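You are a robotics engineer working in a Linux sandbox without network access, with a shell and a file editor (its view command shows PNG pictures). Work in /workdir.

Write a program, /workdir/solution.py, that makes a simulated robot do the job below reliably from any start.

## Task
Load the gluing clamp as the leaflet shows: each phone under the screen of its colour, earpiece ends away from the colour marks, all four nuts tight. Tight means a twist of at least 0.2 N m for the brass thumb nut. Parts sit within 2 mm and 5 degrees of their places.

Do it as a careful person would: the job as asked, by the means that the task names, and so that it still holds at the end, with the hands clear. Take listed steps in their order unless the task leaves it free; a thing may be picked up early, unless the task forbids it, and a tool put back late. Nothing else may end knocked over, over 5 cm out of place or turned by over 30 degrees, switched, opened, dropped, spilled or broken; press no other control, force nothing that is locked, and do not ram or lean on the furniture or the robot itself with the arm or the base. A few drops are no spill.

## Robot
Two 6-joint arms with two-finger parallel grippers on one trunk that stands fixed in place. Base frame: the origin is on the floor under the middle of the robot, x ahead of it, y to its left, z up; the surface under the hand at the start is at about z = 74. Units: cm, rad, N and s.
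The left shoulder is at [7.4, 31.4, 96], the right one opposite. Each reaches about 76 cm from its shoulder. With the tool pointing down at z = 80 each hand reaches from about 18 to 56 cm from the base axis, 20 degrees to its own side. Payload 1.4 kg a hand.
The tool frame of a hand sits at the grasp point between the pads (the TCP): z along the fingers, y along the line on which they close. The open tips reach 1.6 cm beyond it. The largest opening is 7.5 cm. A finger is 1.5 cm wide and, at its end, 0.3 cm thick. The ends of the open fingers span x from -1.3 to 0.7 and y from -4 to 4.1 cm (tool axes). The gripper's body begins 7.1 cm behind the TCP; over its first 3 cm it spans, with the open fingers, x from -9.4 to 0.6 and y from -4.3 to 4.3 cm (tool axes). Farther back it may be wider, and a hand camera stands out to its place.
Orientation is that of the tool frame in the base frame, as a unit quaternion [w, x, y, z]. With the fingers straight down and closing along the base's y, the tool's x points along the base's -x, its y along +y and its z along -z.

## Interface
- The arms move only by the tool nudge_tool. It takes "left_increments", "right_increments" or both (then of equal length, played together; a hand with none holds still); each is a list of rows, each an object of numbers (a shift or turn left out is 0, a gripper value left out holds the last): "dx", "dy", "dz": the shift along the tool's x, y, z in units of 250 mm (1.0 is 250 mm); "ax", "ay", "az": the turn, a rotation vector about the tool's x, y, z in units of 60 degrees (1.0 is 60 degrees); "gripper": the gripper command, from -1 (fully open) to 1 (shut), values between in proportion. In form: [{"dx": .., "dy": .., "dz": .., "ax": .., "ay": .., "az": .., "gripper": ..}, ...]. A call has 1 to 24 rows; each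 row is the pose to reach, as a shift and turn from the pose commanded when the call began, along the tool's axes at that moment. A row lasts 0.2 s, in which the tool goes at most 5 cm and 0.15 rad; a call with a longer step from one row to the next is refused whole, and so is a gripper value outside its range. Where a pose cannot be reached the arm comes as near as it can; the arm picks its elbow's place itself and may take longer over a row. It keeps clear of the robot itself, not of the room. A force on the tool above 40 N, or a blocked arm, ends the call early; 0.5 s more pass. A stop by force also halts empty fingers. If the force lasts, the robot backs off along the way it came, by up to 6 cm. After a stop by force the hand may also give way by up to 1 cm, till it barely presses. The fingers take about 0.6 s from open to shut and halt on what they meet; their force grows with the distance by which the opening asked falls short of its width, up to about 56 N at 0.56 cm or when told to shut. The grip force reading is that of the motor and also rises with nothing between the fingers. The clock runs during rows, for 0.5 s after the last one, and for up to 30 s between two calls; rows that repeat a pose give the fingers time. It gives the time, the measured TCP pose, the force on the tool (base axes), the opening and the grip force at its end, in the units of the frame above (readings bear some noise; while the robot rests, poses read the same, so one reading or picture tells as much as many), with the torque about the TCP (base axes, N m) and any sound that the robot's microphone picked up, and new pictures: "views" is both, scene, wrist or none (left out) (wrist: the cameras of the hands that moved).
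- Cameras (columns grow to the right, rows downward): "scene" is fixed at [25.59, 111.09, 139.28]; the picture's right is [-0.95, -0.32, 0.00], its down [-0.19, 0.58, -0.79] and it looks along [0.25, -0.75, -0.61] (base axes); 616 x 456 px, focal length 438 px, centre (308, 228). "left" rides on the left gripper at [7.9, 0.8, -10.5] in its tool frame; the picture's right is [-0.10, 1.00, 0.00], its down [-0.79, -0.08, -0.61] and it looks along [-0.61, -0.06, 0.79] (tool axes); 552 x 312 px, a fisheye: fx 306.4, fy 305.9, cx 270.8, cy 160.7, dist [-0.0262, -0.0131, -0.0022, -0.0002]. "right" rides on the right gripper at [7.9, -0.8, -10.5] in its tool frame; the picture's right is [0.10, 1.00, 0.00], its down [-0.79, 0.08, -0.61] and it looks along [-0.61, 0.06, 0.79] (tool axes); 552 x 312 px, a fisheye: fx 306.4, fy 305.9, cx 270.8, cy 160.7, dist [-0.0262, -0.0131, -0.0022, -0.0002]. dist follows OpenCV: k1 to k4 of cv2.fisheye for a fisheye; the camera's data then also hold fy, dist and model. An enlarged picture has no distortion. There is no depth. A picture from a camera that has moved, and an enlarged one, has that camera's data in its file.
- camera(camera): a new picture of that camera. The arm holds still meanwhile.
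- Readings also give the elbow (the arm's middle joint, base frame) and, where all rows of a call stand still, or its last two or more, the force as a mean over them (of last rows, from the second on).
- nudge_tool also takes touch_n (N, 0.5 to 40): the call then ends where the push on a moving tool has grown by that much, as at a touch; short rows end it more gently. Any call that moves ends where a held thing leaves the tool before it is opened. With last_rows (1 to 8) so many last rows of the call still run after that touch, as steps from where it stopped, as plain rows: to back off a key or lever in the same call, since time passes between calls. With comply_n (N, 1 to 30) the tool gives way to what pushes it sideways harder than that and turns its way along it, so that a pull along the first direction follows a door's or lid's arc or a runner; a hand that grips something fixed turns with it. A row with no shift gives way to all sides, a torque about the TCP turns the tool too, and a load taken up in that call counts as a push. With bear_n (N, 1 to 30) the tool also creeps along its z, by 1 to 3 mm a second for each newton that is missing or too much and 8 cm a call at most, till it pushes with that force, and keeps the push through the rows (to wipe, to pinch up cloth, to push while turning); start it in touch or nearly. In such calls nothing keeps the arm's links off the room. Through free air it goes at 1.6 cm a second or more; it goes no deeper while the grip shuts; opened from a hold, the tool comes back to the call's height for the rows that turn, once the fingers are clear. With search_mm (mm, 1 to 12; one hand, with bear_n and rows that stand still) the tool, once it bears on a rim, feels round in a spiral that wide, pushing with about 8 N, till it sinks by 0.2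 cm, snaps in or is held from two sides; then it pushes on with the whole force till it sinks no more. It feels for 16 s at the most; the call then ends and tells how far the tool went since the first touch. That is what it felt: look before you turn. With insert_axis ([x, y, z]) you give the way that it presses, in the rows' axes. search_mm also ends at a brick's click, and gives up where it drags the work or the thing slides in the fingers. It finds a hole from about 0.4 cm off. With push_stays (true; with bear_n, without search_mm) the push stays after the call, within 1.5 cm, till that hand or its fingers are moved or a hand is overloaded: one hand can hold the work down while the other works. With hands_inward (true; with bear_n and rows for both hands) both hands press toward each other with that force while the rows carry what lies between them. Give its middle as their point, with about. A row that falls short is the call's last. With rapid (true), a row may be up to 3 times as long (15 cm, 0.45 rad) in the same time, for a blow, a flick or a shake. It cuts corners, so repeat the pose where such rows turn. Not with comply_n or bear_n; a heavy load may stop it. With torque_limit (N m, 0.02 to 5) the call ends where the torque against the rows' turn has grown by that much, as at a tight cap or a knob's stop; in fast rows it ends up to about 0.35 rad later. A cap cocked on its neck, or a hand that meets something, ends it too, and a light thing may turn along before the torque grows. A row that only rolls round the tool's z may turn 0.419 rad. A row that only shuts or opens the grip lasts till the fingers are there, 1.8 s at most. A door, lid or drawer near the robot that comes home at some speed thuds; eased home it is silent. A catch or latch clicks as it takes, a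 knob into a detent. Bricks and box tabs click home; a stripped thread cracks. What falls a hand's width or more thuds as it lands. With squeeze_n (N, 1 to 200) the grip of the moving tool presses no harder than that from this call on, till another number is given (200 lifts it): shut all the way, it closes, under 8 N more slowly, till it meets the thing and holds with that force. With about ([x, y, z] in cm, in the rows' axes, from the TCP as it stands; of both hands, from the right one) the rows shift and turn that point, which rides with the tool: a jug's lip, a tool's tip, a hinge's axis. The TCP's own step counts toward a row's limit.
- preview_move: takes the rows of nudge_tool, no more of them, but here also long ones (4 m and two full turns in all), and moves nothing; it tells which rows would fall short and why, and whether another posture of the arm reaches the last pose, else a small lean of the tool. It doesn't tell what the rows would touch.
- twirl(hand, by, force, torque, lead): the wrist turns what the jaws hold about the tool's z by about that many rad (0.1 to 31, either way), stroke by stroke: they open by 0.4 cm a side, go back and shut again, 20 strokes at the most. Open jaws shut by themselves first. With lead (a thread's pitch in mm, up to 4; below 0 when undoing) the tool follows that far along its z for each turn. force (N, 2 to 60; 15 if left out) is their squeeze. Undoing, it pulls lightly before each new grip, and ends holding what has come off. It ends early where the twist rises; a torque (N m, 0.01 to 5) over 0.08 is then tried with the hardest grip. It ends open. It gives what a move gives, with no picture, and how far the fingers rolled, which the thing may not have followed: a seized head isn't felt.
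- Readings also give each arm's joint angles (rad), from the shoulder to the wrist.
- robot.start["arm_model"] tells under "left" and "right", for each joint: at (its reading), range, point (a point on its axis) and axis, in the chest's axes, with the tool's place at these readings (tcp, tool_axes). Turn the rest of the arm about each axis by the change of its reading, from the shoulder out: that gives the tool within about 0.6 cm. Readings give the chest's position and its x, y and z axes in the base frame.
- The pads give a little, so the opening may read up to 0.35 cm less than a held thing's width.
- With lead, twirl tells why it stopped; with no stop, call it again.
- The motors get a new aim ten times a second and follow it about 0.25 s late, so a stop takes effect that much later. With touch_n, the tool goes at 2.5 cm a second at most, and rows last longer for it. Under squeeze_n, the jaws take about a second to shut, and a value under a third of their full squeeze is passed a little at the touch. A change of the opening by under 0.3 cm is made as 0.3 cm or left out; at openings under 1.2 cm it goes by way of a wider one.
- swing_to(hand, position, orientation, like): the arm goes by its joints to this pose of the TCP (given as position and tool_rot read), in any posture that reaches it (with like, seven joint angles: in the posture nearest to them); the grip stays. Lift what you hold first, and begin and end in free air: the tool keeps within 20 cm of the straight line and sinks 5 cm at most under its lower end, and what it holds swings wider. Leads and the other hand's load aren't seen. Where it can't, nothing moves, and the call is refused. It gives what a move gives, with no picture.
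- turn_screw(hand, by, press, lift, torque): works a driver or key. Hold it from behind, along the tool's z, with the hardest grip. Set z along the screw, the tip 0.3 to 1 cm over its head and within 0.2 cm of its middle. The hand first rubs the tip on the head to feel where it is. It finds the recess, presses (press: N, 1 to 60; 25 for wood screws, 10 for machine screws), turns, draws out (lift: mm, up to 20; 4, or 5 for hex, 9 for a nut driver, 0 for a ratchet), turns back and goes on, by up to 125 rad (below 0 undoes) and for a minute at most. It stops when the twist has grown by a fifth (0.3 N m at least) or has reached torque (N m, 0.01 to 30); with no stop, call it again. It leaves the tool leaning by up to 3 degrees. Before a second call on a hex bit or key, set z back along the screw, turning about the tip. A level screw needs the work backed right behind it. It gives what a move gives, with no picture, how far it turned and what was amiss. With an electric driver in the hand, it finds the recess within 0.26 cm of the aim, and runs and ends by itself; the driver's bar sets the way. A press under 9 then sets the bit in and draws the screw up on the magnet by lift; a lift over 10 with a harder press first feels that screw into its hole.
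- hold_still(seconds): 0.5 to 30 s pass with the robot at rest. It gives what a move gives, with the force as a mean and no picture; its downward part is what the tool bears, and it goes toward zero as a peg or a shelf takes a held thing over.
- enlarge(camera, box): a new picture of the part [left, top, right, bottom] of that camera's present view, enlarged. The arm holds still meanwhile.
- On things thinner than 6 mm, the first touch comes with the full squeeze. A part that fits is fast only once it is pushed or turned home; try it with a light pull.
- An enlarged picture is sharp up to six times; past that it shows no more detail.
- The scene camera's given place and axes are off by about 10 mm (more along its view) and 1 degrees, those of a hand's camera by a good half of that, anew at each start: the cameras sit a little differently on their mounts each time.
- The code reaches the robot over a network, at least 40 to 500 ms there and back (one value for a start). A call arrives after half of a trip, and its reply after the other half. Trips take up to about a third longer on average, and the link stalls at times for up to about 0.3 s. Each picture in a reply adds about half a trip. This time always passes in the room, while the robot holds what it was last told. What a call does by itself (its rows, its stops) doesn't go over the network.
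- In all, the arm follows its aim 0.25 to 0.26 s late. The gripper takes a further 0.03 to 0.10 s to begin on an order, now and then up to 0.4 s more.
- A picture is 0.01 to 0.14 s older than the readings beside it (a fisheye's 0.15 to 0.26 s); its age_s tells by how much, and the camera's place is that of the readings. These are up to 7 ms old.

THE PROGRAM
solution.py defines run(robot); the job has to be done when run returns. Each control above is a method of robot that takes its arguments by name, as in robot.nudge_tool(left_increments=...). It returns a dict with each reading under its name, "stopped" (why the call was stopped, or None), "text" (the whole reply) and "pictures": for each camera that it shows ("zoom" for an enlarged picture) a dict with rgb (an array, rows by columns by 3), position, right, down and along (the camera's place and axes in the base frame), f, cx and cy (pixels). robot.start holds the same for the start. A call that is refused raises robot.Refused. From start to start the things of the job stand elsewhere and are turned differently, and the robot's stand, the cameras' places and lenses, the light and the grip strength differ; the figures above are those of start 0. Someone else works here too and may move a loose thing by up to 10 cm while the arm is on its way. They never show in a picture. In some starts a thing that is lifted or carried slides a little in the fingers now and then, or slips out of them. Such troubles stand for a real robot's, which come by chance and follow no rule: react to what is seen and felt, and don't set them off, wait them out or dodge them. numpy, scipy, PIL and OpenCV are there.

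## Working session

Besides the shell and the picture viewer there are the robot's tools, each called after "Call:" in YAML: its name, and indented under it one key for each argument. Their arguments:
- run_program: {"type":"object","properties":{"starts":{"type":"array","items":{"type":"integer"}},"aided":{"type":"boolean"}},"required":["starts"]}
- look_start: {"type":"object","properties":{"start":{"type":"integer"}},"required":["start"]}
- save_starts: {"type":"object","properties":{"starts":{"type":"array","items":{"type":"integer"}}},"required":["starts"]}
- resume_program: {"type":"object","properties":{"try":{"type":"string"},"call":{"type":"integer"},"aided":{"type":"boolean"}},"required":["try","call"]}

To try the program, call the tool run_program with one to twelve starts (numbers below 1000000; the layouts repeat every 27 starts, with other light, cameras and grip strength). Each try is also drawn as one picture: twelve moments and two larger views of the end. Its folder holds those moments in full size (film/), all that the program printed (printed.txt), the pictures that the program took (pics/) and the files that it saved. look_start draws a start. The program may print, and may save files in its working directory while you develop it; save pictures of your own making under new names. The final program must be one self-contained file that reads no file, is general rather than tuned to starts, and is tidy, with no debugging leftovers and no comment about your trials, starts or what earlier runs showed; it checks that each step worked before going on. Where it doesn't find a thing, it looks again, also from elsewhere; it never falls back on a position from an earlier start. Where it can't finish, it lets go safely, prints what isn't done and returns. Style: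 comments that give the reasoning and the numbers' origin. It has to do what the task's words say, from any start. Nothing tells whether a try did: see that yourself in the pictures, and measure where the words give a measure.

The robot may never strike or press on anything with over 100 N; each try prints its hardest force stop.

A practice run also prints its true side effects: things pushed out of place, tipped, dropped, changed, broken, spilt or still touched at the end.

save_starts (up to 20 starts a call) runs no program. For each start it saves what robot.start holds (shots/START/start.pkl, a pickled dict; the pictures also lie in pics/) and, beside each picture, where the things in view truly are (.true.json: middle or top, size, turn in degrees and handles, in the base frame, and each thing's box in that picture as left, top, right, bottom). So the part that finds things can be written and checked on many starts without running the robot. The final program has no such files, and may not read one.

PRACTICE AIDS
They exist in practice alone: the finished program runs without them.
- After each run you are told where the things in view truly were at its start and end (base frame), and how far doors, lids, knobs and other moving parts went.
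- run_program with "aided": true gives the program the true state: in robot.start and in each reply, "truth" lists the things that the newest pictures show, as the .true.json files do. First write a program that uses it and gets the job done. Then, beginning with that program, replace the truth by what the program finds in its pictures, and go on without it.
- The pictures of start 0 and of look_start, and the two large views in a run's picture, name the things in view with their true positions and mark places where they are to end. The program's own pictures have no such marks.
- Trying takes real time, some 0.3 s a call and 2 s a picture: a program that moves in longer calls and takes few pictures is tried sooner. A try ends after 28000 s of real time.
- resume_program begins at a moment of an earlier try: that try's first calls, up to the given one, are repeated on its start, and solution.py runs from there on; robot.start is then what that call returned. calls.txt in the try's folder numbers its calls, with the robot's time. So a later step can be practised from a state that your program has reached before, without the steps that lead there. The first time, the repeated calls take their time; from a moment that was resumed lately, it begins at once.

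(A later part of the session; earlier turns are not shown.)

```bash
cd /workdir; cat src/90_job*; cat src/80_nuts*
```

```text
# ---------------------------------------------------------------- the job

def leaflet():
    """The leaflet's steps: for each, the parts with their seats in the bed's frame."""
    steps, w = [], 0.0
    for shapes in (PHONE, SCREEN, dict.fromkeys(COLOURS, PAD), dict.fromkeys(COLOURS, PLATEN)):
        w += shapes['gold'].thick
        steps.append([(shapes[colour], shift(0, NEST_V[colour], w)) for colour in COLOURS])
    steps.append([(BAR, flat(side * STUD_U, 0, w + BAR.thick, np.pi / 2)) for side in (-1, 1)])
    # A nut drops 0.8 cm over a stud's tip before the threads meet.
    steps.append([(NUT, shift(su * STUD_U, sv * STUD_V, STUD_TOP + NUT.thick - 0.8)) for su, sv in CORNERS[::-1]])
    return steps


STEPS = leaflet()
SEATS = [seat for step in STEPS for seat in step]


class Job(Clamp):
    """Decides what to do next from where the things are, so that a mishap is mended like any other state."""

    drawn = False  # whether the bed has been pulled nearer

    def seated(self, shape, seat):
        return next((t for t in self.things
                     if t.shape is shape and t.seat is not None and norm((t.seat - seat)[:2, 3]) < 1), None)

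    def next_step(self):
        """The number of the first step that is not done, and its free seats."""
        for number, step in enumerate(STEPS):
            free = [(shape, seat) for shape, seat in step if not self.seated(shape, seat)]
            if free:
                return number, free
        return len(STEPS), []

    def stray(self):
        """The topmost of the things that lie on the bed but not in their place."""
        return max((t for t in self.things if t.seat is None and self.bed.covers(t.T[:3, 3])),
                   key=lambda t: t.T[2, 3], default=None)

    def seat_for(self, thing, seats):
        return min((seat for shape, seat in seats if shape is thing.shape),
                   key=lambda seat: norm((self.bed.T @ seat - thing.T)[:2, 3]))

    def landing(self, shape, seat):
        """Where the hand has to bring a part: bars and nuts to the studs' tips."""
        return self.bed.T @ (lifted(seat, STUD_TOP + shape.thick - seat[2, 3]) if shape in (BAR, NUT) else seat)

    def clear(self, thing, T, margin):
        """Whether the thing would have that much room all round if it lay at T."""
        points = self.obstacles(thing).points
        return not Thing(thing.shape, T).covers(points[points[:, 2] > T[2, 3] - thing.shape.thick + 0.3], margin).any()

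    def free_spots(self, thing):
        """Poses, in groups by preference, to lay a thing down for a new hold: on a bare stand or on the mat."""
        shape = thing.shape
        yaws = np.arange(0, shape.period or 0.1, np.pi / 6)
        if shape not in (BAR, NUT):
            yield [lifted(T, shape.thick - SCREEN['gold'].thick) @ turn(z=yaw) for T in self.stands
                   for yaw in yaws if abs(np.sin(yaw)) < 0.6]
        for us, vs in (((-13.5,), (0, 9, -9)), ((-14, -8, -3, 1), (20, -20)), ((-14, -8, -3), (25, -25, 31, -31))):
            yield [self.bed.T @ flat(u, v, shape.thick - BED.thick, yaw) for u in us for v in vs for yaw in yaws]

    def relay(self, thing, seat):
        """The cheapest (cost, arm, hold, spot) to a spot from which the left arm can finish, or None."""
        best, goal = (np.inf,), self.landing(thing.shape, seat)
        arms = [arm for arm in self.arms if self.best_hold(arm, thing, thing.T, thing.T)]
        least = self.best_hold(self.left, thing, None, goal) if arms else None
        for spots in self.free_spots(thing) if least else ():
            for spot in spots:
                onward = self.clear(thing, spot, 1.5) and self.best_hold(self.left, thing, spot, goal)
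                for arm in arms if onward and onward[0] < best[0] else ():
                    way = self.best_hold(arm, thing, thing.T, spot)
                    if way and way[0] + onward[0] < best[0]:
                        best = way[0] + onward[0], arm, *way[1:]
            if best[0] < least[0] + 4:
                break
        return best if best[0] < np.inf else None

    def rake(self, thing):
        """The best (arm, way, end) to push a thing toward where it can be pinched with ease, or None."""
        arm, obstacles, start = self.nearer(thing.T[:3, 3]), self.obstacles(thing), flat(*thing.T[:3, 3], heading(thing.T))

        def tool(point, tilt, roll):
            point = apply(start, point - (0, 0, thing.shape.thick - 0.2))
            return pose(point) @ tool_axes(arm.bearing(point), tilt) @ turn(z=roll) @ shift(*-TIP)

        def awkwardness(T):
            # Where there is no hold yet, the nearer the wrist of a tilted one comes, the better.
            wrists = [apply(T @ pinch(0, -3, yaw, TILTS[-1]), -arm.chain.hand) for yaw in (0, np.pi)]
            beyond = norm((wrists - arm.chain.base)[:, :2]).min() - 53
            hold = self.best_hold(arm, thing, T, T) if beyond < 1 else None
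            return min(hold[0], 12) if hold else 14 + max(beyond, 0)
        best = awkwardness(start), None
        for points, poses in shoves(thing.shape):
            # Rolled so that the fingers' flat side leads, the hand can tilt more and reach 5 cm farther.
            sideways = (inv(tool(points[0], 0, 0)) @ start)[1, :3] @ (points[1] - points[0])
            rolled = [(tilt, np.sign(sideways) * np.pi / 2) for tilt in (43 * DEG, 49 * DEG, 55 * DEG)]
            for tilt, roll in [(tilt, 0) for tilt in STEEP_TILTS[2:]] + rolled * int(abs(sideways) > 1.2):
                way = [tool(point, tilt, roll) for point in points]
                costs = [self.pose_cost(arm, T, 0, obstacles) for T in way]
                if max(costs[:5]) < 1.5:
                    break
            for n in range(1, len(way)):
                end = start @ poses[n]
                if max(costs[:n + 1]) == np.inf or not self.clear(thing, end, min(0.8, 0.3 * n - 0.9)):
                    break
                if n % 2 and n > 1:
                    cost = awkwardness(end) + 0.1 * n + 0.2 * max(costs[:n + 1])
                    best = min(best, (cost, (arm, [inv(start) @ T for T in way[:n + 1]], poses[n])), key=cost_of)
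        return best[1]

    def place(self, thing, seat, hold, end):
        note('PLAN', thing.shape.name, thing.T[:3, 3], 'to', seat[:3, 3], 'hold', hold[:3, 3], 180 - slope(hold) / DEG, 'roll', slope(end) / DEG)  # dev
        end = inv(self.bed.T) @ end
        # A close look may show that a thing on the bed is in its place after all.
        if self.approach(self.left, thing, hold) and not (
                self.bed.covers(thing.T[:3, 3]) and self.check(self.left.look(CLOSE_UP), thing, seat)):
            self.take(self.left, thing, hold)
            self.put(self.left, thing, end, seat)

    def move(self, thing, arm, hold, spot):
        note('RELAY', arm.side, thing.shape.name, thing.T[:3, 3], 'to', spot[:3, 3], heading(spot) / DEG, 'hold', hold[:3, 3], 180 - slope(hold) / DEG)  # dev
        if self.approach(arm, thing, hold):
            self.take(arm, thing, hold)
            self.set_down(arm, thing, spot)

    def shove(self, thing, arm, way, end):
        note('RAKE', arm.side, thing.shape.name, thing.T[:3, 3], heading(thing.T) / DEG, 'by', gap(thing.T, thing.T @ end) * [1, 1, 1, 57, 57, 57], 'from', apply(way[0], TIP), len(way) - 1, 180 - slope(way[0]) / DEG)  # dev
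        planned = thing.T
        self.look_at(thing)
        if norm(gap(planned, thing.T) * (1, 1, 0, 0, 0, 6)) < 1.2:
            self.push(arm, thing, way, end)
            self.look_at(thing)
            if norm((thing.T - planned)[:2, 3]) < 0.25 * norm(end[:2, 3]):
                raise Trouble(f'the {thing.shape.name} does not slide')

    def next_things(self, free):
        """The things to deal with next, each with its seat, nearest first."""
        wanted = [t for t in self.things if t.seat is None and any(t.shape is shape for shape, _ in free)]
        # What lies loose on the bed is in the way, and goes first.
        stray = self.stray()
        if stray:
            return [(stray, self.seat_for(stray, free if stray in wanted else SEATS))]
        return [(t, next(seat for shape, seat in free if shape is t.shape))
                for t in sorted(wanted, key=lambda t: norm((t.T - self.bed.T)[:2, 3]))]

    def advance(self, free):
        """Brings one thing to its seat, or else nearer to it."""
        shapes, pairs = [shape for shape, _ in free], self.next_things(free)
        if shapes == [BAR] and not self.drawn and not self.stray():
            # The last bar's place may be so far off that the hand would have to roll it by over 8 degrees.
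            way = self.best_hold(self.left, Thing(BAR, None), None, self.landing(*free[0]))
            note('far bar', way and way[0], way and slope(way[2]) / DEG)  # dev
            if not way or slope(way[2]) > 8.5 * DEG:
                self.draw_bed()
                self.drawn = True
                return
        ways = [(self.best_hold(self.left, t, t.T, self.landing(t.shape, seat)), t, seat)
                for t, seat in pairs if t.shape in shapes]
        # The bar that lies nearer to the bed goes first, to leave room for such a pull.
        direct = min(((way[0] + 2 * rank * (t.shape is BAR), t, seat, *way[1:])
                      for rank, (way, t, seat) in enumerate(ways) if way), key=cost_of, default=(np.inf,))
        note('direct cost', direct[0])  # dev
        # An awkward hold is riskier than a second pick.
        for thing, seat in pairs if direct[0] > 2.5 else ():
            way = self.relay(thing, seat)
            if way and way[0] < direct[0] - 1:
                return self.move(thing, *way[1:])
        if direct[0] < np.inf:
            return self.place(*direct[1:])
        if self.missing(shapes):
            self.search(shapes)
            if self.missing(shapes):
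                raise Trouble(f'a {shapes[0].kind} is not found')
            return
        for thing, seat in pairs:
            if not thing.followed:
                # From afar it may have been seen wrongly.
                thing.followed = True
                return self.lose(thing)
            way = not self.bed.covers(thing.T[:3, 3]) and self.rake(thing)
            if way:
                return self.shove(thing, *way)
            thing.followed = False
        raise Trouble(f'no hold is found for the {pairs[0][0].shape.name}')

    def take(self, arm, thing, hold):
        """Picks a thing up; a screen leaves its stand behind as an obstacle."""
        self.pick(arm, thing, hold)
        place = self.load[2]
        if thing.shape.kind == 'screen' and abs(place[2, 3] - self.level - thing.shape.top) < 0.4 and not any(
                norm((place - T)[:2, 3]) < 3 for T in self.stands):
            self.stands.append(place)

    def recover(self):
        """Frees the hands: what is still held goes back to where it lay, what has fallen is looked for."""
        if self.load:
            arm, thing, place = self.load
            try:
                if self.holds(arm, thing.shape):
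                    self.withdraw(arm, 2)
                    self.set_down(arm, thing, place)
            except Trouble as trouble:
                print('While laying it back:', trouble)
        for arm in self.arms:
            with suppress(Trouble):
                if arm.T[2, 3] < self.level + 11:
                    arm.grip(min(arm.opening + 1.2, 7.5))
                    self.withdraw(arm, self.level + 12 - arm.T[2, 3])
        if self.load:
            thing, self.load = self.load[1], None
            self.lose(thing)

    def out_of_place(self, things, yaw):
        """Those of the things that a view of the bed from that many degrees aside does not show in their seats."""
        known, off = self.bed.T, []
        for picture in self.tour(*self.view_of(apply(known, (-1, 0, 2)), 22, yaw)):
            for thing in things if self.spot_bed(picture) else ():
                seen = picture.sight(thing.shape, thing.T, 0.3, LEVEL, self.over(thing))
                miss = gap(thing.T, seen.T)
                note('INSPECT', thing.shape.name, seen.share, seen.colour, seen.cover, seen.count, miss * [1, 1, 1, 57, 57, 57])  # dev
                shown(picture, thing.shape, seen)  # dev
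                if seen.cover > 0.35 and (seen.share < 0.4 or norm(miss[:2]) > 0.25 or abs(miss[5]) > 0.05):
                    off.append(thing)
        # The bed's pose from the postures in which it is loaded serves better than one from here.
        if norm((self.bed.T - known)[:3, 3]) < 3:
            self.move_bed(known)
        return off

    def inspect(self):
        """Looks over the tops of the stacks. What two views show out of place loses its seat, and gets a close look."""
        off = [thing for thing in self.things if thing.seat is not None and thing.shape not in (BAR, NUT)
               and not any(t.covers(thing.T[:3, 3], 1) and (t.T - thing.T)[2, 3] > 0.1 for t in self.things)]
        for yaw in (0, 25):
            off = off and self.out_of_place(off, yaw)
        for thing in self.things:
            # Bars and nuts have to come off before anything under them.
            if thing in off or off and thing.shape in (BAR, NUT):
                thing.seat = None

    def work(self):
        """Goes on till every part is in its seat and the nuts are tight."""
        furthest, doubt, failures = 0, False, 0
        for _ in range(140):
            number, free = self.next_step()
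            ckpt(self, number)  # dev
            if number == STOP: return  # dev
            if number > furthest:
                furthest, doubt, failures, self.failed = number, True, 0, []
            try:
                self.attempt = None
                if doubt and not self.stray() and not any(thing.turned for thing in self.things):
                    doubt = False
                    self.inspect()
                elif free:
                    self.advance(free)
                else:
                    return self.tighten()
            except Trouble as trouble:
                failures, doubt = failures + 1, True
                note('TROUBLE', trouble)  # dev
                if failures > MOST: raise  # dev
                if failures > 15:
                    raise
                print('Trying again:', trouble)
                self.failed += [self.attempt] * (self.attempt is not None)
                self.recover()
        raise Trouble('the work does not get on')

    def leave(self):
        """Lets go of everything and takes the hands away."""
        with suppress(Trouble):
            self.recover()
        for arm in self.arms:
            with suppress(Trouble):
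                self.park(arm)


def run(robot):
    job = Job(robot)
    try:
        job.survey()
        job.work()
        print('The clamp is loaded and all four nuts are tight.')
    except Trouble as trouble:
        left = [shape.name for shape, seat in SEATS if not job.seated(shape, seat)]
        print(f'Not done: {trouble}. Not in place: {", ".join(left) or "nothing"}; the nuts are not all tight.')
    job.leave()


# ---------------------------------------------------------------- the studs and the nuts

NUT_DOWN = PHONE['gold'].thick + SCREEN['gold'].thick + PAD.thick + PLATEN.thick + BAR.thick + NUT.thick
RUN_DOWN = 29  # rad; at a pitch of 0.125 cm, 0.58 of the 0.75 cm from a stud's first thread to the bar
TIGHT = 0.35  # N m: the 0.2 asked, and room for the error of a twist reckoned from the motors
AJAR = 3.9  # the opening between strokes


class Clamp(Hands):
    """Works the nuts. The far ones are out of reach of an upright hand, so a tilted one swings round the stud."""

    def __init__(self, robot):
        super().__init__(robot)
        self.home = None  # where the bed stood before it was pulled

    def stroke(self, nut, widest):
        """The hand's tilt, and its headings over the widest clockwise stroke that it can make round the nut."""
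        arm, obstacles, ways = self.left, self.obstacles(nut), []
        centre = shift(*apply(self.bed.T, (*nut.seat[:2, 3], NUT_DOWN)))
        yaws = arm.bearing(centre[:3, 3]) + np.arange(12, -13, -1) * 0.125
        for tilt in STEEP_TILTS:
            costs = np.array([self.pose_cost(arm, centre @ nut_pinch(1.15, yaw, tilt), AJAR, obstacles)
                              for yaw in yaws])
            for i, j in ((i, j) for i in range(25) for j in range(i + 4, min(i + int(widest / 0.125), 24) + 2)):
                cost = costs[i:j].max() + (tilt / 0.45) ** 2 + abs(i + j - 25) / 50 - 4 * np.log(j - i - 1)
                ways.append((cost, tilt, yaws[i:j]))
        cost, tilt, yaws = min(ways, key=cost_of)
        if cost == np.inf:
            raise Trouble('the hand finds no room to turn a nut')
        note('STROKE', nut.seat[:3, 3], cost, tilt / DEG, (yaws[[0, -1]] - arm.bearing(centre[:3, 3])) / DEG)  # dev
        return tilt, yaws

    @staticmethod
    def grasp(nut, tilt, yaw, lower=0.0):
        """The tips reach past the rim, which is 0.9 cm thick, and stay 0.25 over the bar."""
        return shift(*nut.T[:3, 3]) @ nut_pinch(1.15 + lower, yaw, tilt)

    def spot_nut(self, nut):
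        if not (self.spot(self.left.look(CLOSE_UP), nut, 1.5) or self.spot(self.left.look(), nut, 3)):
            # One that has a turn or two of thread cannot have come off.
            if nut.turned < 10:
                self.withdraw(self.left)
                self.lose(nut)
            raise Trouble('a nut is not made out on its stud')

    def straddle(self, nut, tilt, yaw):
        """Lowers the open fingers round a nut."""
        arm, self.attempt = self.left, self.grasp(nut, tilt, yaw)
        self.travel(arm, arm.within_reach(lifted(self.attempt, 3)), opening=AJAR)
        self.spot_nut(nut)
        arm.go(self.grasp(nut, tilt, yaw), speed=1.0)

    def seize(self, nut, tilt, yaw):
        """Shuts the fingers once a picture shows the nut's rim between the pads."""
        arm = self.left
        for _ in range(4):
            self.spot_nut(nut)
            miss = gap(self.grasp(nut, tilt, yaw), arm.T)
            note('  seize', miss[:3])  # dev
            if norm(miss[:2]) < 0.45 and abs(miss[2]) < 0.3:
                arm.grip(0)
                if self.holds(arm, NUT):
                    return
                arm.grip(AJAR)
            arm.hop(arm.joints_for(self.grasp(nut, tilt, yaw)))
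        raise Trouble('the fingers miss a nut')

    def swing(self, nut, tilt, yaws, lower=0.0):
        """Swings the hand round a nut; returns the twist against a clockwise turn, the joints' friction included."""
        arm = self.left
        aims, _ = arm.lead([arm.solve(self.grasp(nut, tilt, yaw, lower)) for yaw in yaws])
        with suppress(Short):
            arm.play(aims + aims[-1:] * 2)
        return arm.reply['left_moment'][2]

    def run_down(self, nut):
        """Screws a nut on to just over the bar: one end pressed alone would lever the other up elevenfold."""
        arm, (tilt, yaws) = self.left, self.stroke(nut, 3.0)
        self.straddle(nut, tilt, yaws[0])
        while True:
            self.seize(nut, tilt, yaws[0])
            # Aimed a little low, the hand sets the threads into each other and follows them.
            twist = self.swing(nut, tilt, yaws[1:], 0.1)
            nut.turned += yaws[0] - yaws[-1]
            note('RUN', nut.turned, twist, nut.T[2, 3] - self.bed.T[2, 3], gap(self.grasp(nut, tilt, yaws[-1]), arm.T)[:3], arm.opening)  # dev
            arm.grip(AJAR)
            if nut.turned > RUN_DOWN - 1 or twist > 0.25:
                return self.withdraw(arm, 3)
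            self.swing(nut, tilt, yaws[-2::-1])

    def draw_up(self, nut):
        """Makes one stroke in short steps. Returns the angle at which the nut is tight, infinite if it is not."""
        arm, (tilt, yaws) = self.left, self.stroke(nut, 2.5)
        self.straddle(nut, tilt, yaws[0])
        # A step with open fingers shows what the joints' own friction adds to the reading.
        friction, yaw, twist = self.swing(nut, tilt, yaws[1:2]), yaws[1], 0.0
        self.seize(nut, tilt, yaw)
        log = []  # dev
        while yaw > yaws[-1] and twist < TIGHT:
            # Once the bar bears, the twist grows by up to 3 N m a rad; only a free nut gets longer steps.
            yaw = max(yaws[-1], yaw - (0.22 if twist < 0.12 and yaws[1] - yaw > 0.25 else 0.11))
            twist = self.swing(nut, tilt, [yaw], 0.05) - np.clip(friction, 0.03, 0.15)
            log.append('%.0f:%.2f' % ((yaws[1] - yaw) / DEG, twist))  # dev
        nut.turned += yaws[1] - yaw
        note('DRAW', nut.seat[:2, 3], nut.turned, friction, *log, gap(self.grasp(nut, tilt, yaw), arm.T)[:3], arm.opening)  # dev
        arm.grip(AJAR)
        self.withdraw(arm, 3)
        return yaws[1] - yaw if twist >= TIGHT else np.inf

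    def tighten(self):
        """Draws the nuts up in turn, crosswise. Each eases the others, so in the end all must hold in one round."""
        nuts = [t for t in self.things if t.shape is NUT]
        nuts.sort(key=lambda t: (t.seat[0, 3] * t.seat[1, 3] > 0, t.seat[0, 3]), reverse=True)
        for nut in nuts:
            if nut.turned < RUN_DOWN - 1:
                self.run_down(nut)
                ckpt(self, 'run down')  # dev
        due = nuts
        for _ in range(25):
            angles = [self.draw_up(nut) for nut in due]
            # The fingers may turn by 0.4 rad before they bear on the knurl.
            if due is nuts and max(angles) < 0.6:
                return
            due = [nut for nut, angle in zip(due, angles) if angle == np.inf] or nuts
        raise Trouble('the nuts do not get tight')

    def pull(self, stud, length):
        """Pinches a stud's tip, given in the bed's frame, and pulls it toward the colour marks."""
        arm, obstacles, way = self.left, self.obstacles(), -length * unit(self.home[:3, 0] * (1, 1, 0))

        def at(hold):
            return shift(*apply(self.bed.T, stud)) @ hold
        holds = [(tilt, nut_pinch(1.25, arm.bearing(apply(self.bed.T, stud)) + aside, tilt))
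                 for tilt in STEEP_TILTS for aside in (0, -0.35, 0.35)]
        cost, hold = min((((tilt / 0.6) ** 2 + self.pose_cost(arm, at(hold), AJAR, obstacles), hold)
                          for tilt, hold in holds), key=cost_of)
        if cost == np.inf:
            raise Trouble('the hand finds no room to pull the bed')
        self.attempt = at(hold)
        self.travel(arm, arm.within_reach(lifted(at(hold), 3)), opening=AJAR)
        for _ in range(2):
            if not (self.spot_bed(arm.look(CLOSE_UP)) or self.spot_bed(arm.look())):
                raise Trouble('the bed is not made out')
            arm.hop(arm.joints_for(at(hold)))
        arm.grip(0)
        note('PULL', stud, length, 180 - slope(hold) / DEG, gap(at(hold), arm.T)[:3], arm.opening)  # dev
        if arm.opening < 0.25:
            raise Trouble('the fingers missed a stud')
        arm.drag(way)
        # The bed turns about the stud at its other end, more or less.
        other = shift(stud[0], -stud[1])
        self.move_bed(self.bed.T @ other @ turn(z=length / (2 * stud[1])) @ inv(other))
        arm.grip(AJAR)
        self.withdraw(arm, 3)

    def draw_bed(self):
        """Walks the bed 3.8 cm nearer, of the 5 allowed, and turns it by 8 degrees toward the arm.

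        Pulled at one end, it slides under half the force.
        """
        studs = np.array([(-STUD_U, side * STUD_V, STUD_TOP) for side in (1, -1)])
        for _ in range(7):
            # It is always measured from the same place, so that the arm's errors drop out.
            view = self.view_of(apply(self.bed.T if self.home is None else self.home, (-4, 0, 2)), 24, 0)
            if not any(map(self.spot_bed, self.tour(*view))):
                raise Trouble('the bed is not made out')
            self.home = self.bed.T if self.home is None else self.home
            lags = (5.7, 1.9) + (apply(inv(self.home) @ self.bed.T, studs) - studs)[:, 0]
            note('LAGS', lags, gap(self.home, self.bed.T) * [1, 1, 1, 57, 57, 57])  # dev
            if lags.mean() < 0.45:
                return
            self.pull(studs[lags.argmax()], min(lags.max() + 0.5, 2 * lags.mean(), 4))
```

```bash
cd /workdir; cat src/60_bench*
```

```text
# ---------------------------------------------------------------- the bench

# Spreads of a guess, as `fit` takes them.
LOOSE = (2.0, 2.0, 0.08, 0.1)  # at an unknown height
LYING = (1.0, 0.3, 0.03, 0.1)  # on the mat, or where it was last seen
LEVEL = (0.5, 0.01, 0.002, 0.05)  # flat on a known support
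VIEW_BEND = 0.45  # with less of a bend at the elbow, the readings of the hand's pitch are off by degrees


class Thing:
    def __init__(self, shape, T):
        self.shape, self.T = shape, T
        self.seat = None  # its pose in the bed's frame, once it is in place
        self.held = None  # its pose in the tool frame, while a hand has it
        self.followed = False  # whether it has had a look of its own
        self.turned = 0.0  # how far it has been screwed on, in rad

    def covers(self, points, margin=0.0):
        return (np.abs(apply(inv(self.T), points)[..., :2]) < self.shape.half + margin).all(-1)

    def overlaps(self, other):
        return self.covers(other.T[:3, 3], 0.5) or other.covers(self.T[:3, 3], 0.5)


class Obstacles:
    """What a hand could run into: things, and points on them and on whatever else stands about."""

    def __init__(self, things, others, level):
        self.things, self.level = things, level
        self.points = np.vstack([apply(t.T, t.shape.skin) for t in things] + others)

    def room(self, T, opening):
        """The least distance of the hand from them, but for those that the fingertips may stand on."""
        near, tips = self.points[norm(self.points[:, :2] - T[:2, 3]) < 20], apply(T, fingertips(opening))
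        points, above = apply(inv(T), near), near[:, 2] > apply(T, TIP)[2] + 0.3
        fingers = min(body.clearance(points[above]).min(initial=9) for body in finger_bodies(opening))
        # A fingertip is thin enough to pass between the points of a face.
        if fingers < 0.75 and any((t.covers(tips, -0.15) & (apply(inv(t.T), tips)[:, 2] < -0.45)).any()
                                  for t in self.things):
            return -1
        return min(fingers, CAMERA_BODY.clearance(points).min(initial=9),
                   apply(T, CAMERA_BODY.vertices)[:, 2].min() - self.level - 0.4)


def like(shape, T, other):
    """Of the poses in which a shape looks the same as at T, the one with the nearest heading to the other."""
    angle = heading(inv(T) @ other)
    return T @ turn(z=angle - wrap(angle, shape.period) if shape.period else angle)


def from_afar(shape):
    """A shape with the symmetry that this one seems to have: a screen's ends are much alike."""
    return PLATEN if shape.kind == 'screen' else shape


class Bench:
    """Knows where the things are, in one world frame to which both arms are calibrated."""

    # Views over each arm's half of the table, as `Arm.polar` takes them, and others for a second look.
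    SWEEP = [(-40, 24, 94, 25, -8), (-40, 39, 93, 20, 0), (0, 38, 92, -15, 0),
             (0, 22, 94, 0, -8), (40, 27, 94, -25, -8), (35, 40, 92, -25, 0)]
    SECOND_SWEEP = [(-55, 34, 95, 0, 0), (-45, 44, 90, 10, 10), (-25, 45, 90, 0, 10), (-20, 30, 92, -40, -5),
                    (-15, 26, 90, 70, 0), (20, 30, 92, 45, -5), (20, 45, 90, 0, 10), (50, 42, 92, 10, 0)]

    def __init__(self, robot):
        self.robot = robot
        self.left, self.right = self.arms = Arm(robot, 'left'), Arm(robot, 'right')
        self.level = 74.0  # the table's height as the task gives it; the calibration refines it
        self.bed, self.things = None, []
        self.stands = []  # where screens have been taken off their stands
        self.random = np.random.default_rng(0)

    def park(self, arm):
        rest = arm.polar(-40, 26, self.level + 21)
        if norm(arm.T[:3, 3] - rest[:3, 3]) > 5:
            arm.go(*self.route(arm, rest))

    def travel(self, arm, goal, **options):
        """Takes an empty hand to the goal over everything; the other arm makes way first."""
        self.park(self.arms[arm is self.left])
        arm.go(*self.route(arm, goal), **options)

    def route(self, arm, goal):
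        """A nut on a stud's tip reaches 8.3 cm over the table, and the fingertips 1.8 below the TCP."""
        ends, z = (arm.T, goal), self.level + 11.5
        if norm((goal - arm.T)[:2, 3]) < 2 and norm(gap(*ends)[3:]) < 0.15:
            return [goal]
        return [arm.within_reach(shift(z=z - T[2, 3]) @ T) for T in ends if T[2, 3] < z - 1] + [goal]

    def tour(self, arm, goals):
        pictures = []
        for goal in goals:
            try:
                self.travel(arm, arm.within_reach(goal, VIEW_BEND), opening=7.5)
                pictures.append(arm.look())
            except Trouble as trouble:
                print('A view is left out:', trouble)
        return pictures

    def circle_round(self, arm, point):
        """Views that turn each joint differently, so that their errors can be told apart."""
        return self.tour(arm, [arm.view(point, distance, arm.bearing(point) + yaw * DEG, tilt * DEG)
                               for distance, yaw, tilt in ((23, -55, 0), (27, -20, 25), (21, 0, 0), (23, 55, 0))])

    def detect(self, picture, shapes, fallen=False, trust=LYING):
        """The things of these shapes that the picture shows; of two in one place the likelier counts."""
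        x, y, _ = picture.ground((270, 110), self.level)
        found, trust = [], LOOSE if fallen else trust
        for shape in shapes:
            for height in self.level + shape.top + np.array((-0.5, 1.3, 3.2) if fallen else (0,)):
                for T in picture.candidates(shape, shift(x, y, height), 28, COUNT.get(shape, 1) + 2):
                    seen = picture.sight(shape, T, 0.6, trust)
                    if seen.colour > 0.6:
                        seen = self.other_ways(picture, shape, seen, trust, leaning=fallen)
                    if seen.merit > 0.76 and seen.share > 0.55 and seen.cover > 0.55 and seen.count > 20:
                        found.append((Thing(shape, seen.T), seen))
        kept = []
        for thing, seen in sorted(found, key=lambda f: -f[1].merit):
            if thing.shape is BED or not any(other.shape is not BED and thing.overlaps(other) for other, _ in kept):
                kept.append((thing, seen))
        return kept

    @staticmethod
    def other_ways(picture, shape, seen, trust, others=(), leaning=False):
        """The templates tell neither a screen's ends apart, nor how a thing leans."""
        if shape.kind == 'screen' and picture.right_way_round(shape, seen.T, others) < -0.15:
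            seen = picture.sight(shape, seen.T @ turn(z=np.pi), 0.4, trust, others)
        tries = [seen]
        if shape is NUT and seen.share < 0.93:
            middle = seen.T[:3, 3] - (0, 0, 0.3)
            tries += [picture.sight(NUT, pose(middle, rot((*axis, 0))), 0.5, (1.0, 0.3, 0.3, 0.05), others)
                      for axis in np.vstack([circle(0.75, 8), [(0, 0)]])]
        elif leaning and seen.share < 0.8:
            tries += [picture.sight(shape, seen.T @ turn(*axis), 0.6, (1.0, 1.0, 0.2, 0.1), others)
                      for axis in circle(0.25, 4)]
        return max(tries, key=lambda s: s.share - 0.05 * slope(s.T))

    def calibrate(self, sightings):
        """Finds the arms' errors under which all views agree on where each landmark lies flat."""
        shapes = list(dict.fromkeys(shape for _, shape, _ in sightings))
        first = {shape: seen.T for _, shape, seen in sorted(sightings, key=lambda s: s[2].merit)}
        # What the error model leaves over is about 0.1 cm and 0.003 rad.
        floor = np.diag([0.1] * 3 + [0.003] * 3) ** 2
        terms = [(self.arms.index(p.arm), p.q, shapes.index(shape),
                  inv(p.arm.true(p.q)) @ like(from_afar(shape), seen.T, first[shape]),
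                  np.linalg.inv(np.linalg.cholesky(4 * seen.spread + floor))) for p, shape, seen in sightings]
        spreads = np.tile([0.04] * 6 + [0.012] * 3 + [0.008] * 3 + [0.25] * 3, 2)

        def misses(x):
            errors, places = x[:30].reshape(2, 15), x[31:].reshape(-1, 3)
            marks = [flat(u, v, x[30] + shape.top, yaw) for shape, (u, v, yaw) in zip(shapes, places)]
            out = np.array([W @ gap(marks[k], self.arms[i].true(q, errors[i]) @ T) for i, q, k, T, W in terms])
            # A landmark that was mistaken or moved must not pull the rest.
            out /= (1 + (out ** 2).sum(1, keepdims=True) / 12) ** 0.4
            return np.r_[out.ravel(), x[:30] / spreads, (x[30] - 74.0) / 0.3]
        start = np.r_[self.left.errors, self.right.errors, self.level,
                      np.ravel([(*first[shape][:2, 3], heading(first[shape])) for shape in shapes])]
        x = least_squares(misses, start, x_scale='jac', max_nfev=30, ftol=1e-4).x
        self.left.errors, self.right.errors, self.level = x[:15], x[15:30], x[30]
        note('calibrated', x[30], '\n', x[:12] / DEG, x[12:15], '\n', x[15:27] / DEG, x[27:30], '\n', norm(misses(x)[:-31].reshape(-1, 6)))  # dev
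        return {shape: flat(u, v, x[30] + shape.top, yaw) for shape, (u, v, yaw) in zip(shapes, x[31:].reshape(-1, 3))}

    def landmarks(self, pictures):
        """Sightings of the things that there is only one of."""
        shapes = [BED, *PHONE.values(), *SCREEN.values()]
        return [(picture, thing.shape, seen) for picture in pictures
                for thing, seen in self.detect(picture.arm.locate(picture), shapes, trust=LOOSE)
                if seen.share > 0.7 and seen.merit > 0.82]

    def survey(self):
        pictures, sightings = [], []
        for arm in (self.right, self.left):
            taken = self.tour(arm, [arm.polar(*view) for view in self.SWEEP])
            arm.settle_in(taken)
            found = self.landmarks(taken)
            if len(found) < 3 or not any(shape is BED for _, shape, _ in sightings + found) and arm is self.left:
                more = self.tour(arm, [arm.polar(*view) for view in self.SECOND_SWEEP])
                taken, found = taken + more, found + self.landmarks(more)
            # The left arm loads the bed, so it is calibrated there; the right one at the screens.
            near = [seen.T[:3, 3] for _, shape, seen in found if shape.kind == ('bed', 'screen')[arm is self.right]]
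            more = self.circle_round(arm, np.median(near, axis=0)) if near else []
            pictures, sightings = pictures + taken + more, sightings + found + self.landmarks(more)
        if not any(shape is BED for _, shape, _ in sightings):
            raise Trouble('the clamp bed was not found')
        self.bed = Thing(BED, self.calibrate(sightings)[BED])
        clues = self.clues(pictures, COUNT)
        self.take_stock(clues)
        for arm in (self.left, self.right):
            if self.missing(COUNT):
                clues += self.clues(self.tour(arm, [arm.polar(*view) for view in self.SECOND_SWEEP]), COUNT)
                self.take_stock(clues)

    def missing(self, shapes):
        """The shapes of which too few are known, and those that they could be taken for."""
        kinds = {shape.kind for shape in shapes if sum(t.shape is shape for t in self.things) < COUNT[shape]}
        return [shape for shape in COUNT if shape.kind in kinds]

    def mistaken(self, picture, thing, seen):
        """Whether a known part of much the same size explains the picture in this place as well."""
        return any(picture.sight(t.shape, t.T, 0.4, LYING).merit > seen.merit - 0.03 for t in self.things
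                   if t.shape.kind != thing.shape.kind and {t.shape, thing.shape}.isdisjoint((BAR, NUT))
                   and t.overlaps(thing))

    def clues(self, pictures, shapes, fallen=False):
        """Sightings of loose things. One that has fallen may lie beside the mat, on another or on the bed."""
        found = []
        for picture in pictures:
            for thing, seen in self.detect(picture.arm.locate(picture), shapes, fallen):
                u, v, _ = apply(inv(self.bed.T), thing.T[:3, 3])
                # Behind the bed stands the leaflet, with drawings of all the parts.
                if (u < 12 or abs(v) > 24) and -0.8 < thing.T[2, 3] - self.level - thing.shape.thick < 7.5:
                    found += [(thing, seen)] * (not self.mistaken(picture, thing, seen))
        return found

    def enter(self, clues):
        """Enters what two sightings agree on, in place of what they contradict; returns what was seen once."""
        groups = {}
        for thing, seen in sorted(clues, key=lambda c: np.trace(c[1].spread[:3, :3]) / (c[1].merit - 0.7) ** 2):
            same = [t for t in groups if t.shape is thing.shape and norm((t.T - thing.T)[:3, 3]) < 1.3
                    and (t.shape is NUT or abs(wrap(heading(t.T) - heading(thing.T), np.pi)) < 0.3)]
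            groups.setdefault((same + [thing])[0], []).append((seen.merit - 0.7) * seen.cover)
        ranked = sorted(groups, key=lambda t: -sum(groups[t]))
        stock = [thing for thing in self.things if thing.seat is not None]

        def fits(thing):
            # A thing may lie on another, but not in it, nor on one of its own kind.
            return sum(t.shape is thing.shape for t in stock) < COUNT[thing.shape] and not any(
                thing.overlaps(t) and (t.shape.kind == thing.shape.kind or abs((t.T - thing.T)[2, 3]) < 0.25)
                for t in stock)
        for thing in [t for t in ranked if len(groups[t]) > 1] + self.things:
            if fits(thing):
                stock.append(thing)
        self.things = stock
        note('stock', *['\n  %s %s %.0f t%.0f n%d v%.2f' % (t.shape.name, t.T[:3, 3], heading(t.T) / DEG, slope(t.T) / DEG, len(groups[t]), sum(groups[t])) + ' -' * (t not in stock) for t in ranked])  # dev
        return [thing for thing in ranked if fits(thing) and not thing.followed]

    def take_stock(self, clues, fallen=False):
        """Enters the clues; a missing thing that was seen only once gets a look of its own."""
        for _ in range(5):
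            leads = self.enter(clues)
            if not leads:
                break
            leads[0].followed = True
            pictures = self.tour(*self.view_of(leads[0].T[:3, 3], 22, self.random.choice((-25, 25))))
            clues += self.clues(pictures, self.missing([leads[0].shape]), fallen)

    def nearer(self, point):
        return min(self.arms, key=lambda arm: norm((point - arm.chain.base)[:2]))

    def view_of(self, point, distance, yaw):
        """The nearer arm, and a view of the point from that many degrees off its bearing."""
        arm = self.nearer(point)
        # Tilting the hand brings the camera nearer to a far point, and tilting it back to a near one.
        tilts = np.arange(0, 0.6, 0.1) * np.sign(norm((point - arm.chain.base)[:2]) - 36)
        views = [arm.view(point, distance, arm.bearing(point) + yaw * DEG, tilt) for tilt in tilts]
        views = [lifted(T, max(0, self.level + 10.5 - T[2, 3])) for T in views]
        return arm, [next((T for T in views if arm.reaches(T, VIEW_BEND)), views[-1])]

    def search(self, shapes, near=None):
        """Looks for missing things: round the place where one was last, else over the whole table."""
        if near is None:
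            # Each time from other places, since glare may whiten a thing from one side.
            tours = [(arm, [arm.polar(*view + self.random.uniform(-1, 1, 5) * (8, 2, 2, 20, 5))])
                     for sweep in (self.SECOND_SWEEP, self.SWEEP) for arm in self.arms for view in sweep]
        else:
            tours = [self.view_of(near, *view) for view in ((27, 0), (29, 50), (29, -50), (21, 20))]
        clues = []
        for tour in tours:
            if self.missing(shapes):
                clues += self.clues(self.tour(*tour), self.missing(shapes), True)
                self.take_stock(clues, True)

    def lose(self, thing):
        """Looks for a thing on whatever lies under its last place, and failing that, round about."""
        points = self.obstacles(thing).points
        under = points[thing.covers(points) & (points[:, 2] < thing.T[2, 3]), 2]
        thing.T = flat(*thing.T[:2, 3], under.max(initial=self.level + 0.4) + thing.shape.thick, heading(thing.T))
        thing.seat, near, agreed = None, thing.T[:3, 3], 0
        for yaw, radius in ((-20, 6), (20, 1.0)):
            for picture in self.tour(*self.view_of(thing.T[:3, 3], 21, yaw)):
                before, seen = thing.T, self.spot(picture, thing, radius, LOOSE)
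                agreed += bool(seen and norm((thing.T - before)[:3, 3]) < radius
                               and not self.mistaken(picture, thing, seen))
        if agreed < 2:
            self.things = [t for t in self.things if t is not thing]
            self.search([thing.shape], near)

    def look_at(self, thing):
        """Refreshes a thing's place; it may have been moved by up to 10 cm."""
        if not any(self.spot(picture, thing, 13) for picture in self.tour(*self.view_of(thing.T[:3, 3], 21, 0))):
            self.lose(thing)
            raise Trouble(f'the {thing.shape.name} was not where it had been seen')

    def over(self, thing):
        """The bodies that may hide some of a thing."""
        return [(t.shape.solids[0], t.T) for t in self.things if (t.T - thing.T)[2, 3] > 0.1]

    def spot(self, picture, thing, radius, trust=LYING):
        """Looks for a thing within the radius of its last place; takes and returns the nearest good match."""
        shape, others, found = thing.shape, self.over(thing), []
        rivals = [t for t in self.things if t is not thing and t.shape.kind == shape.kind]
        yaws = heading(thing.T) + np.arange(-3, 4) * 0.6 / norm(shape.half) if radius < 5 and shape.period else None
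        guesses = [like(from_afar(shape), T, thing.T)
                   for T in picture.candidates(shape, shift(*thing.T[:3, 3]), radius, 3, others, yaws)]
        for T, reach in [(thing.T, 0.15), (thing.T, 0.5)] + [(T, 0.5) for T in guesses]:
            if any(t.covers(T[:3, 3]) and (t.T - T)[2, 3] > -0.25 for t in rivals):
                continue
            seen = picture.sight(shape, T, reach, trust, others)
            seen = self.other_ways(picture, shape, seen, trust, others, trust is LOOSE)
            note('  spot?', shape.name, seen.share, seen.colour, seen.cover, seen.count, gap(thing.T, seen.T))  # dev
            # Glare may take a face's colour, but leaves its edges.
            if (seen.share > 0.55 and seen.merit > 0.66 or seen.share > 0.8 and seen.colour > 0.1) \
                    and seen.cover > 0.35 and seen.count > 30:
                found.append(seen)
        seen = max(found, key=lambda s: s.share + s.colour / 2 - 0.01 * norm((s.T - thing.T)[:2, 3]), default=None)
        if seen:
            seen = picture.polish(shape, seen, trust, others)
            shown(picture, shape, seen)  # dev
            note('  spot', shape.name, seen.share, seen.colour, seen.cover, seen.count, gap(thing.T, like(shape, seen.T, thing.T)))  # dev
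            thing.T = like(shape, seen.T, thing.T)
        return seen

    def spot_bed(self, picture):
        """Refreshes the bed's pose, and with it those of the things in place on it."""
        others = [(t.shape.solids[0], t.T) for t in self.things]
        trust = (0.5, 0.3, 0.015, 0.03)
        seen = picture.polish(BED, picture.sight(BED, self.bed.T, 0.5, trust, others), trust, others)
        if seen.share < 0.7:
            tries = picture.candidates(BED, self.bed.T, 12, 2, others, np.arange(-12, 13) * 0.03)
            tries += [self.bed.T @ shift(u, v) for u, v in circle(0.6, 4)]
            # The hand's pitch is the least sure of the readings.
            tries += [picture.T @ turn(x=by) @ inv(picture.T) @ self.bed.T for by in (-0.09, -0.045, 0.045, 0.09)]
            seen = max([seen] + [picture.sight(BED, T, 0.5, (1.0, 0.5, 0.02, 0.05), others) for T in tries],
                       key=lambda s: s.share - 0.5 * slope(inv(self.bed.T) @ s.T))
        note('  bed', seen.share, seen.count, gap(self.bed.T, seen.T), np.sqrt(np.diag(seen.spread))[:3])  # dev
        shown(picture, BED, seen)  # dev
        if seen.share < 0.5 or seen.count < 50:
            return False
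        self.move_bed(seen.T)
        return True

    def move_bed(self, T):
        self.bed.T = T
        for thing in self.things:
            if thing.seat is not None:
                thing.T = T @ thing.seat

    def obstacles(self, but=None):
        others = [apply(T, STAND) for T in self.stands]
        # The robot itself, with the room that preview_move asks for: the trunk's front edge and the arms' columns.
        others.append(np.c_[np.full(84, 14.5), np.arange(-42, 42), np.full(84, 83.0)])
        others += [arm.chain.base + prism(circle(7), z, z + 2) for arm in self.arms for z in range(84, 104, 4)]
        return Obstacles([t for t in self.things + [self.bed] if t is not but], others, self.level)
```

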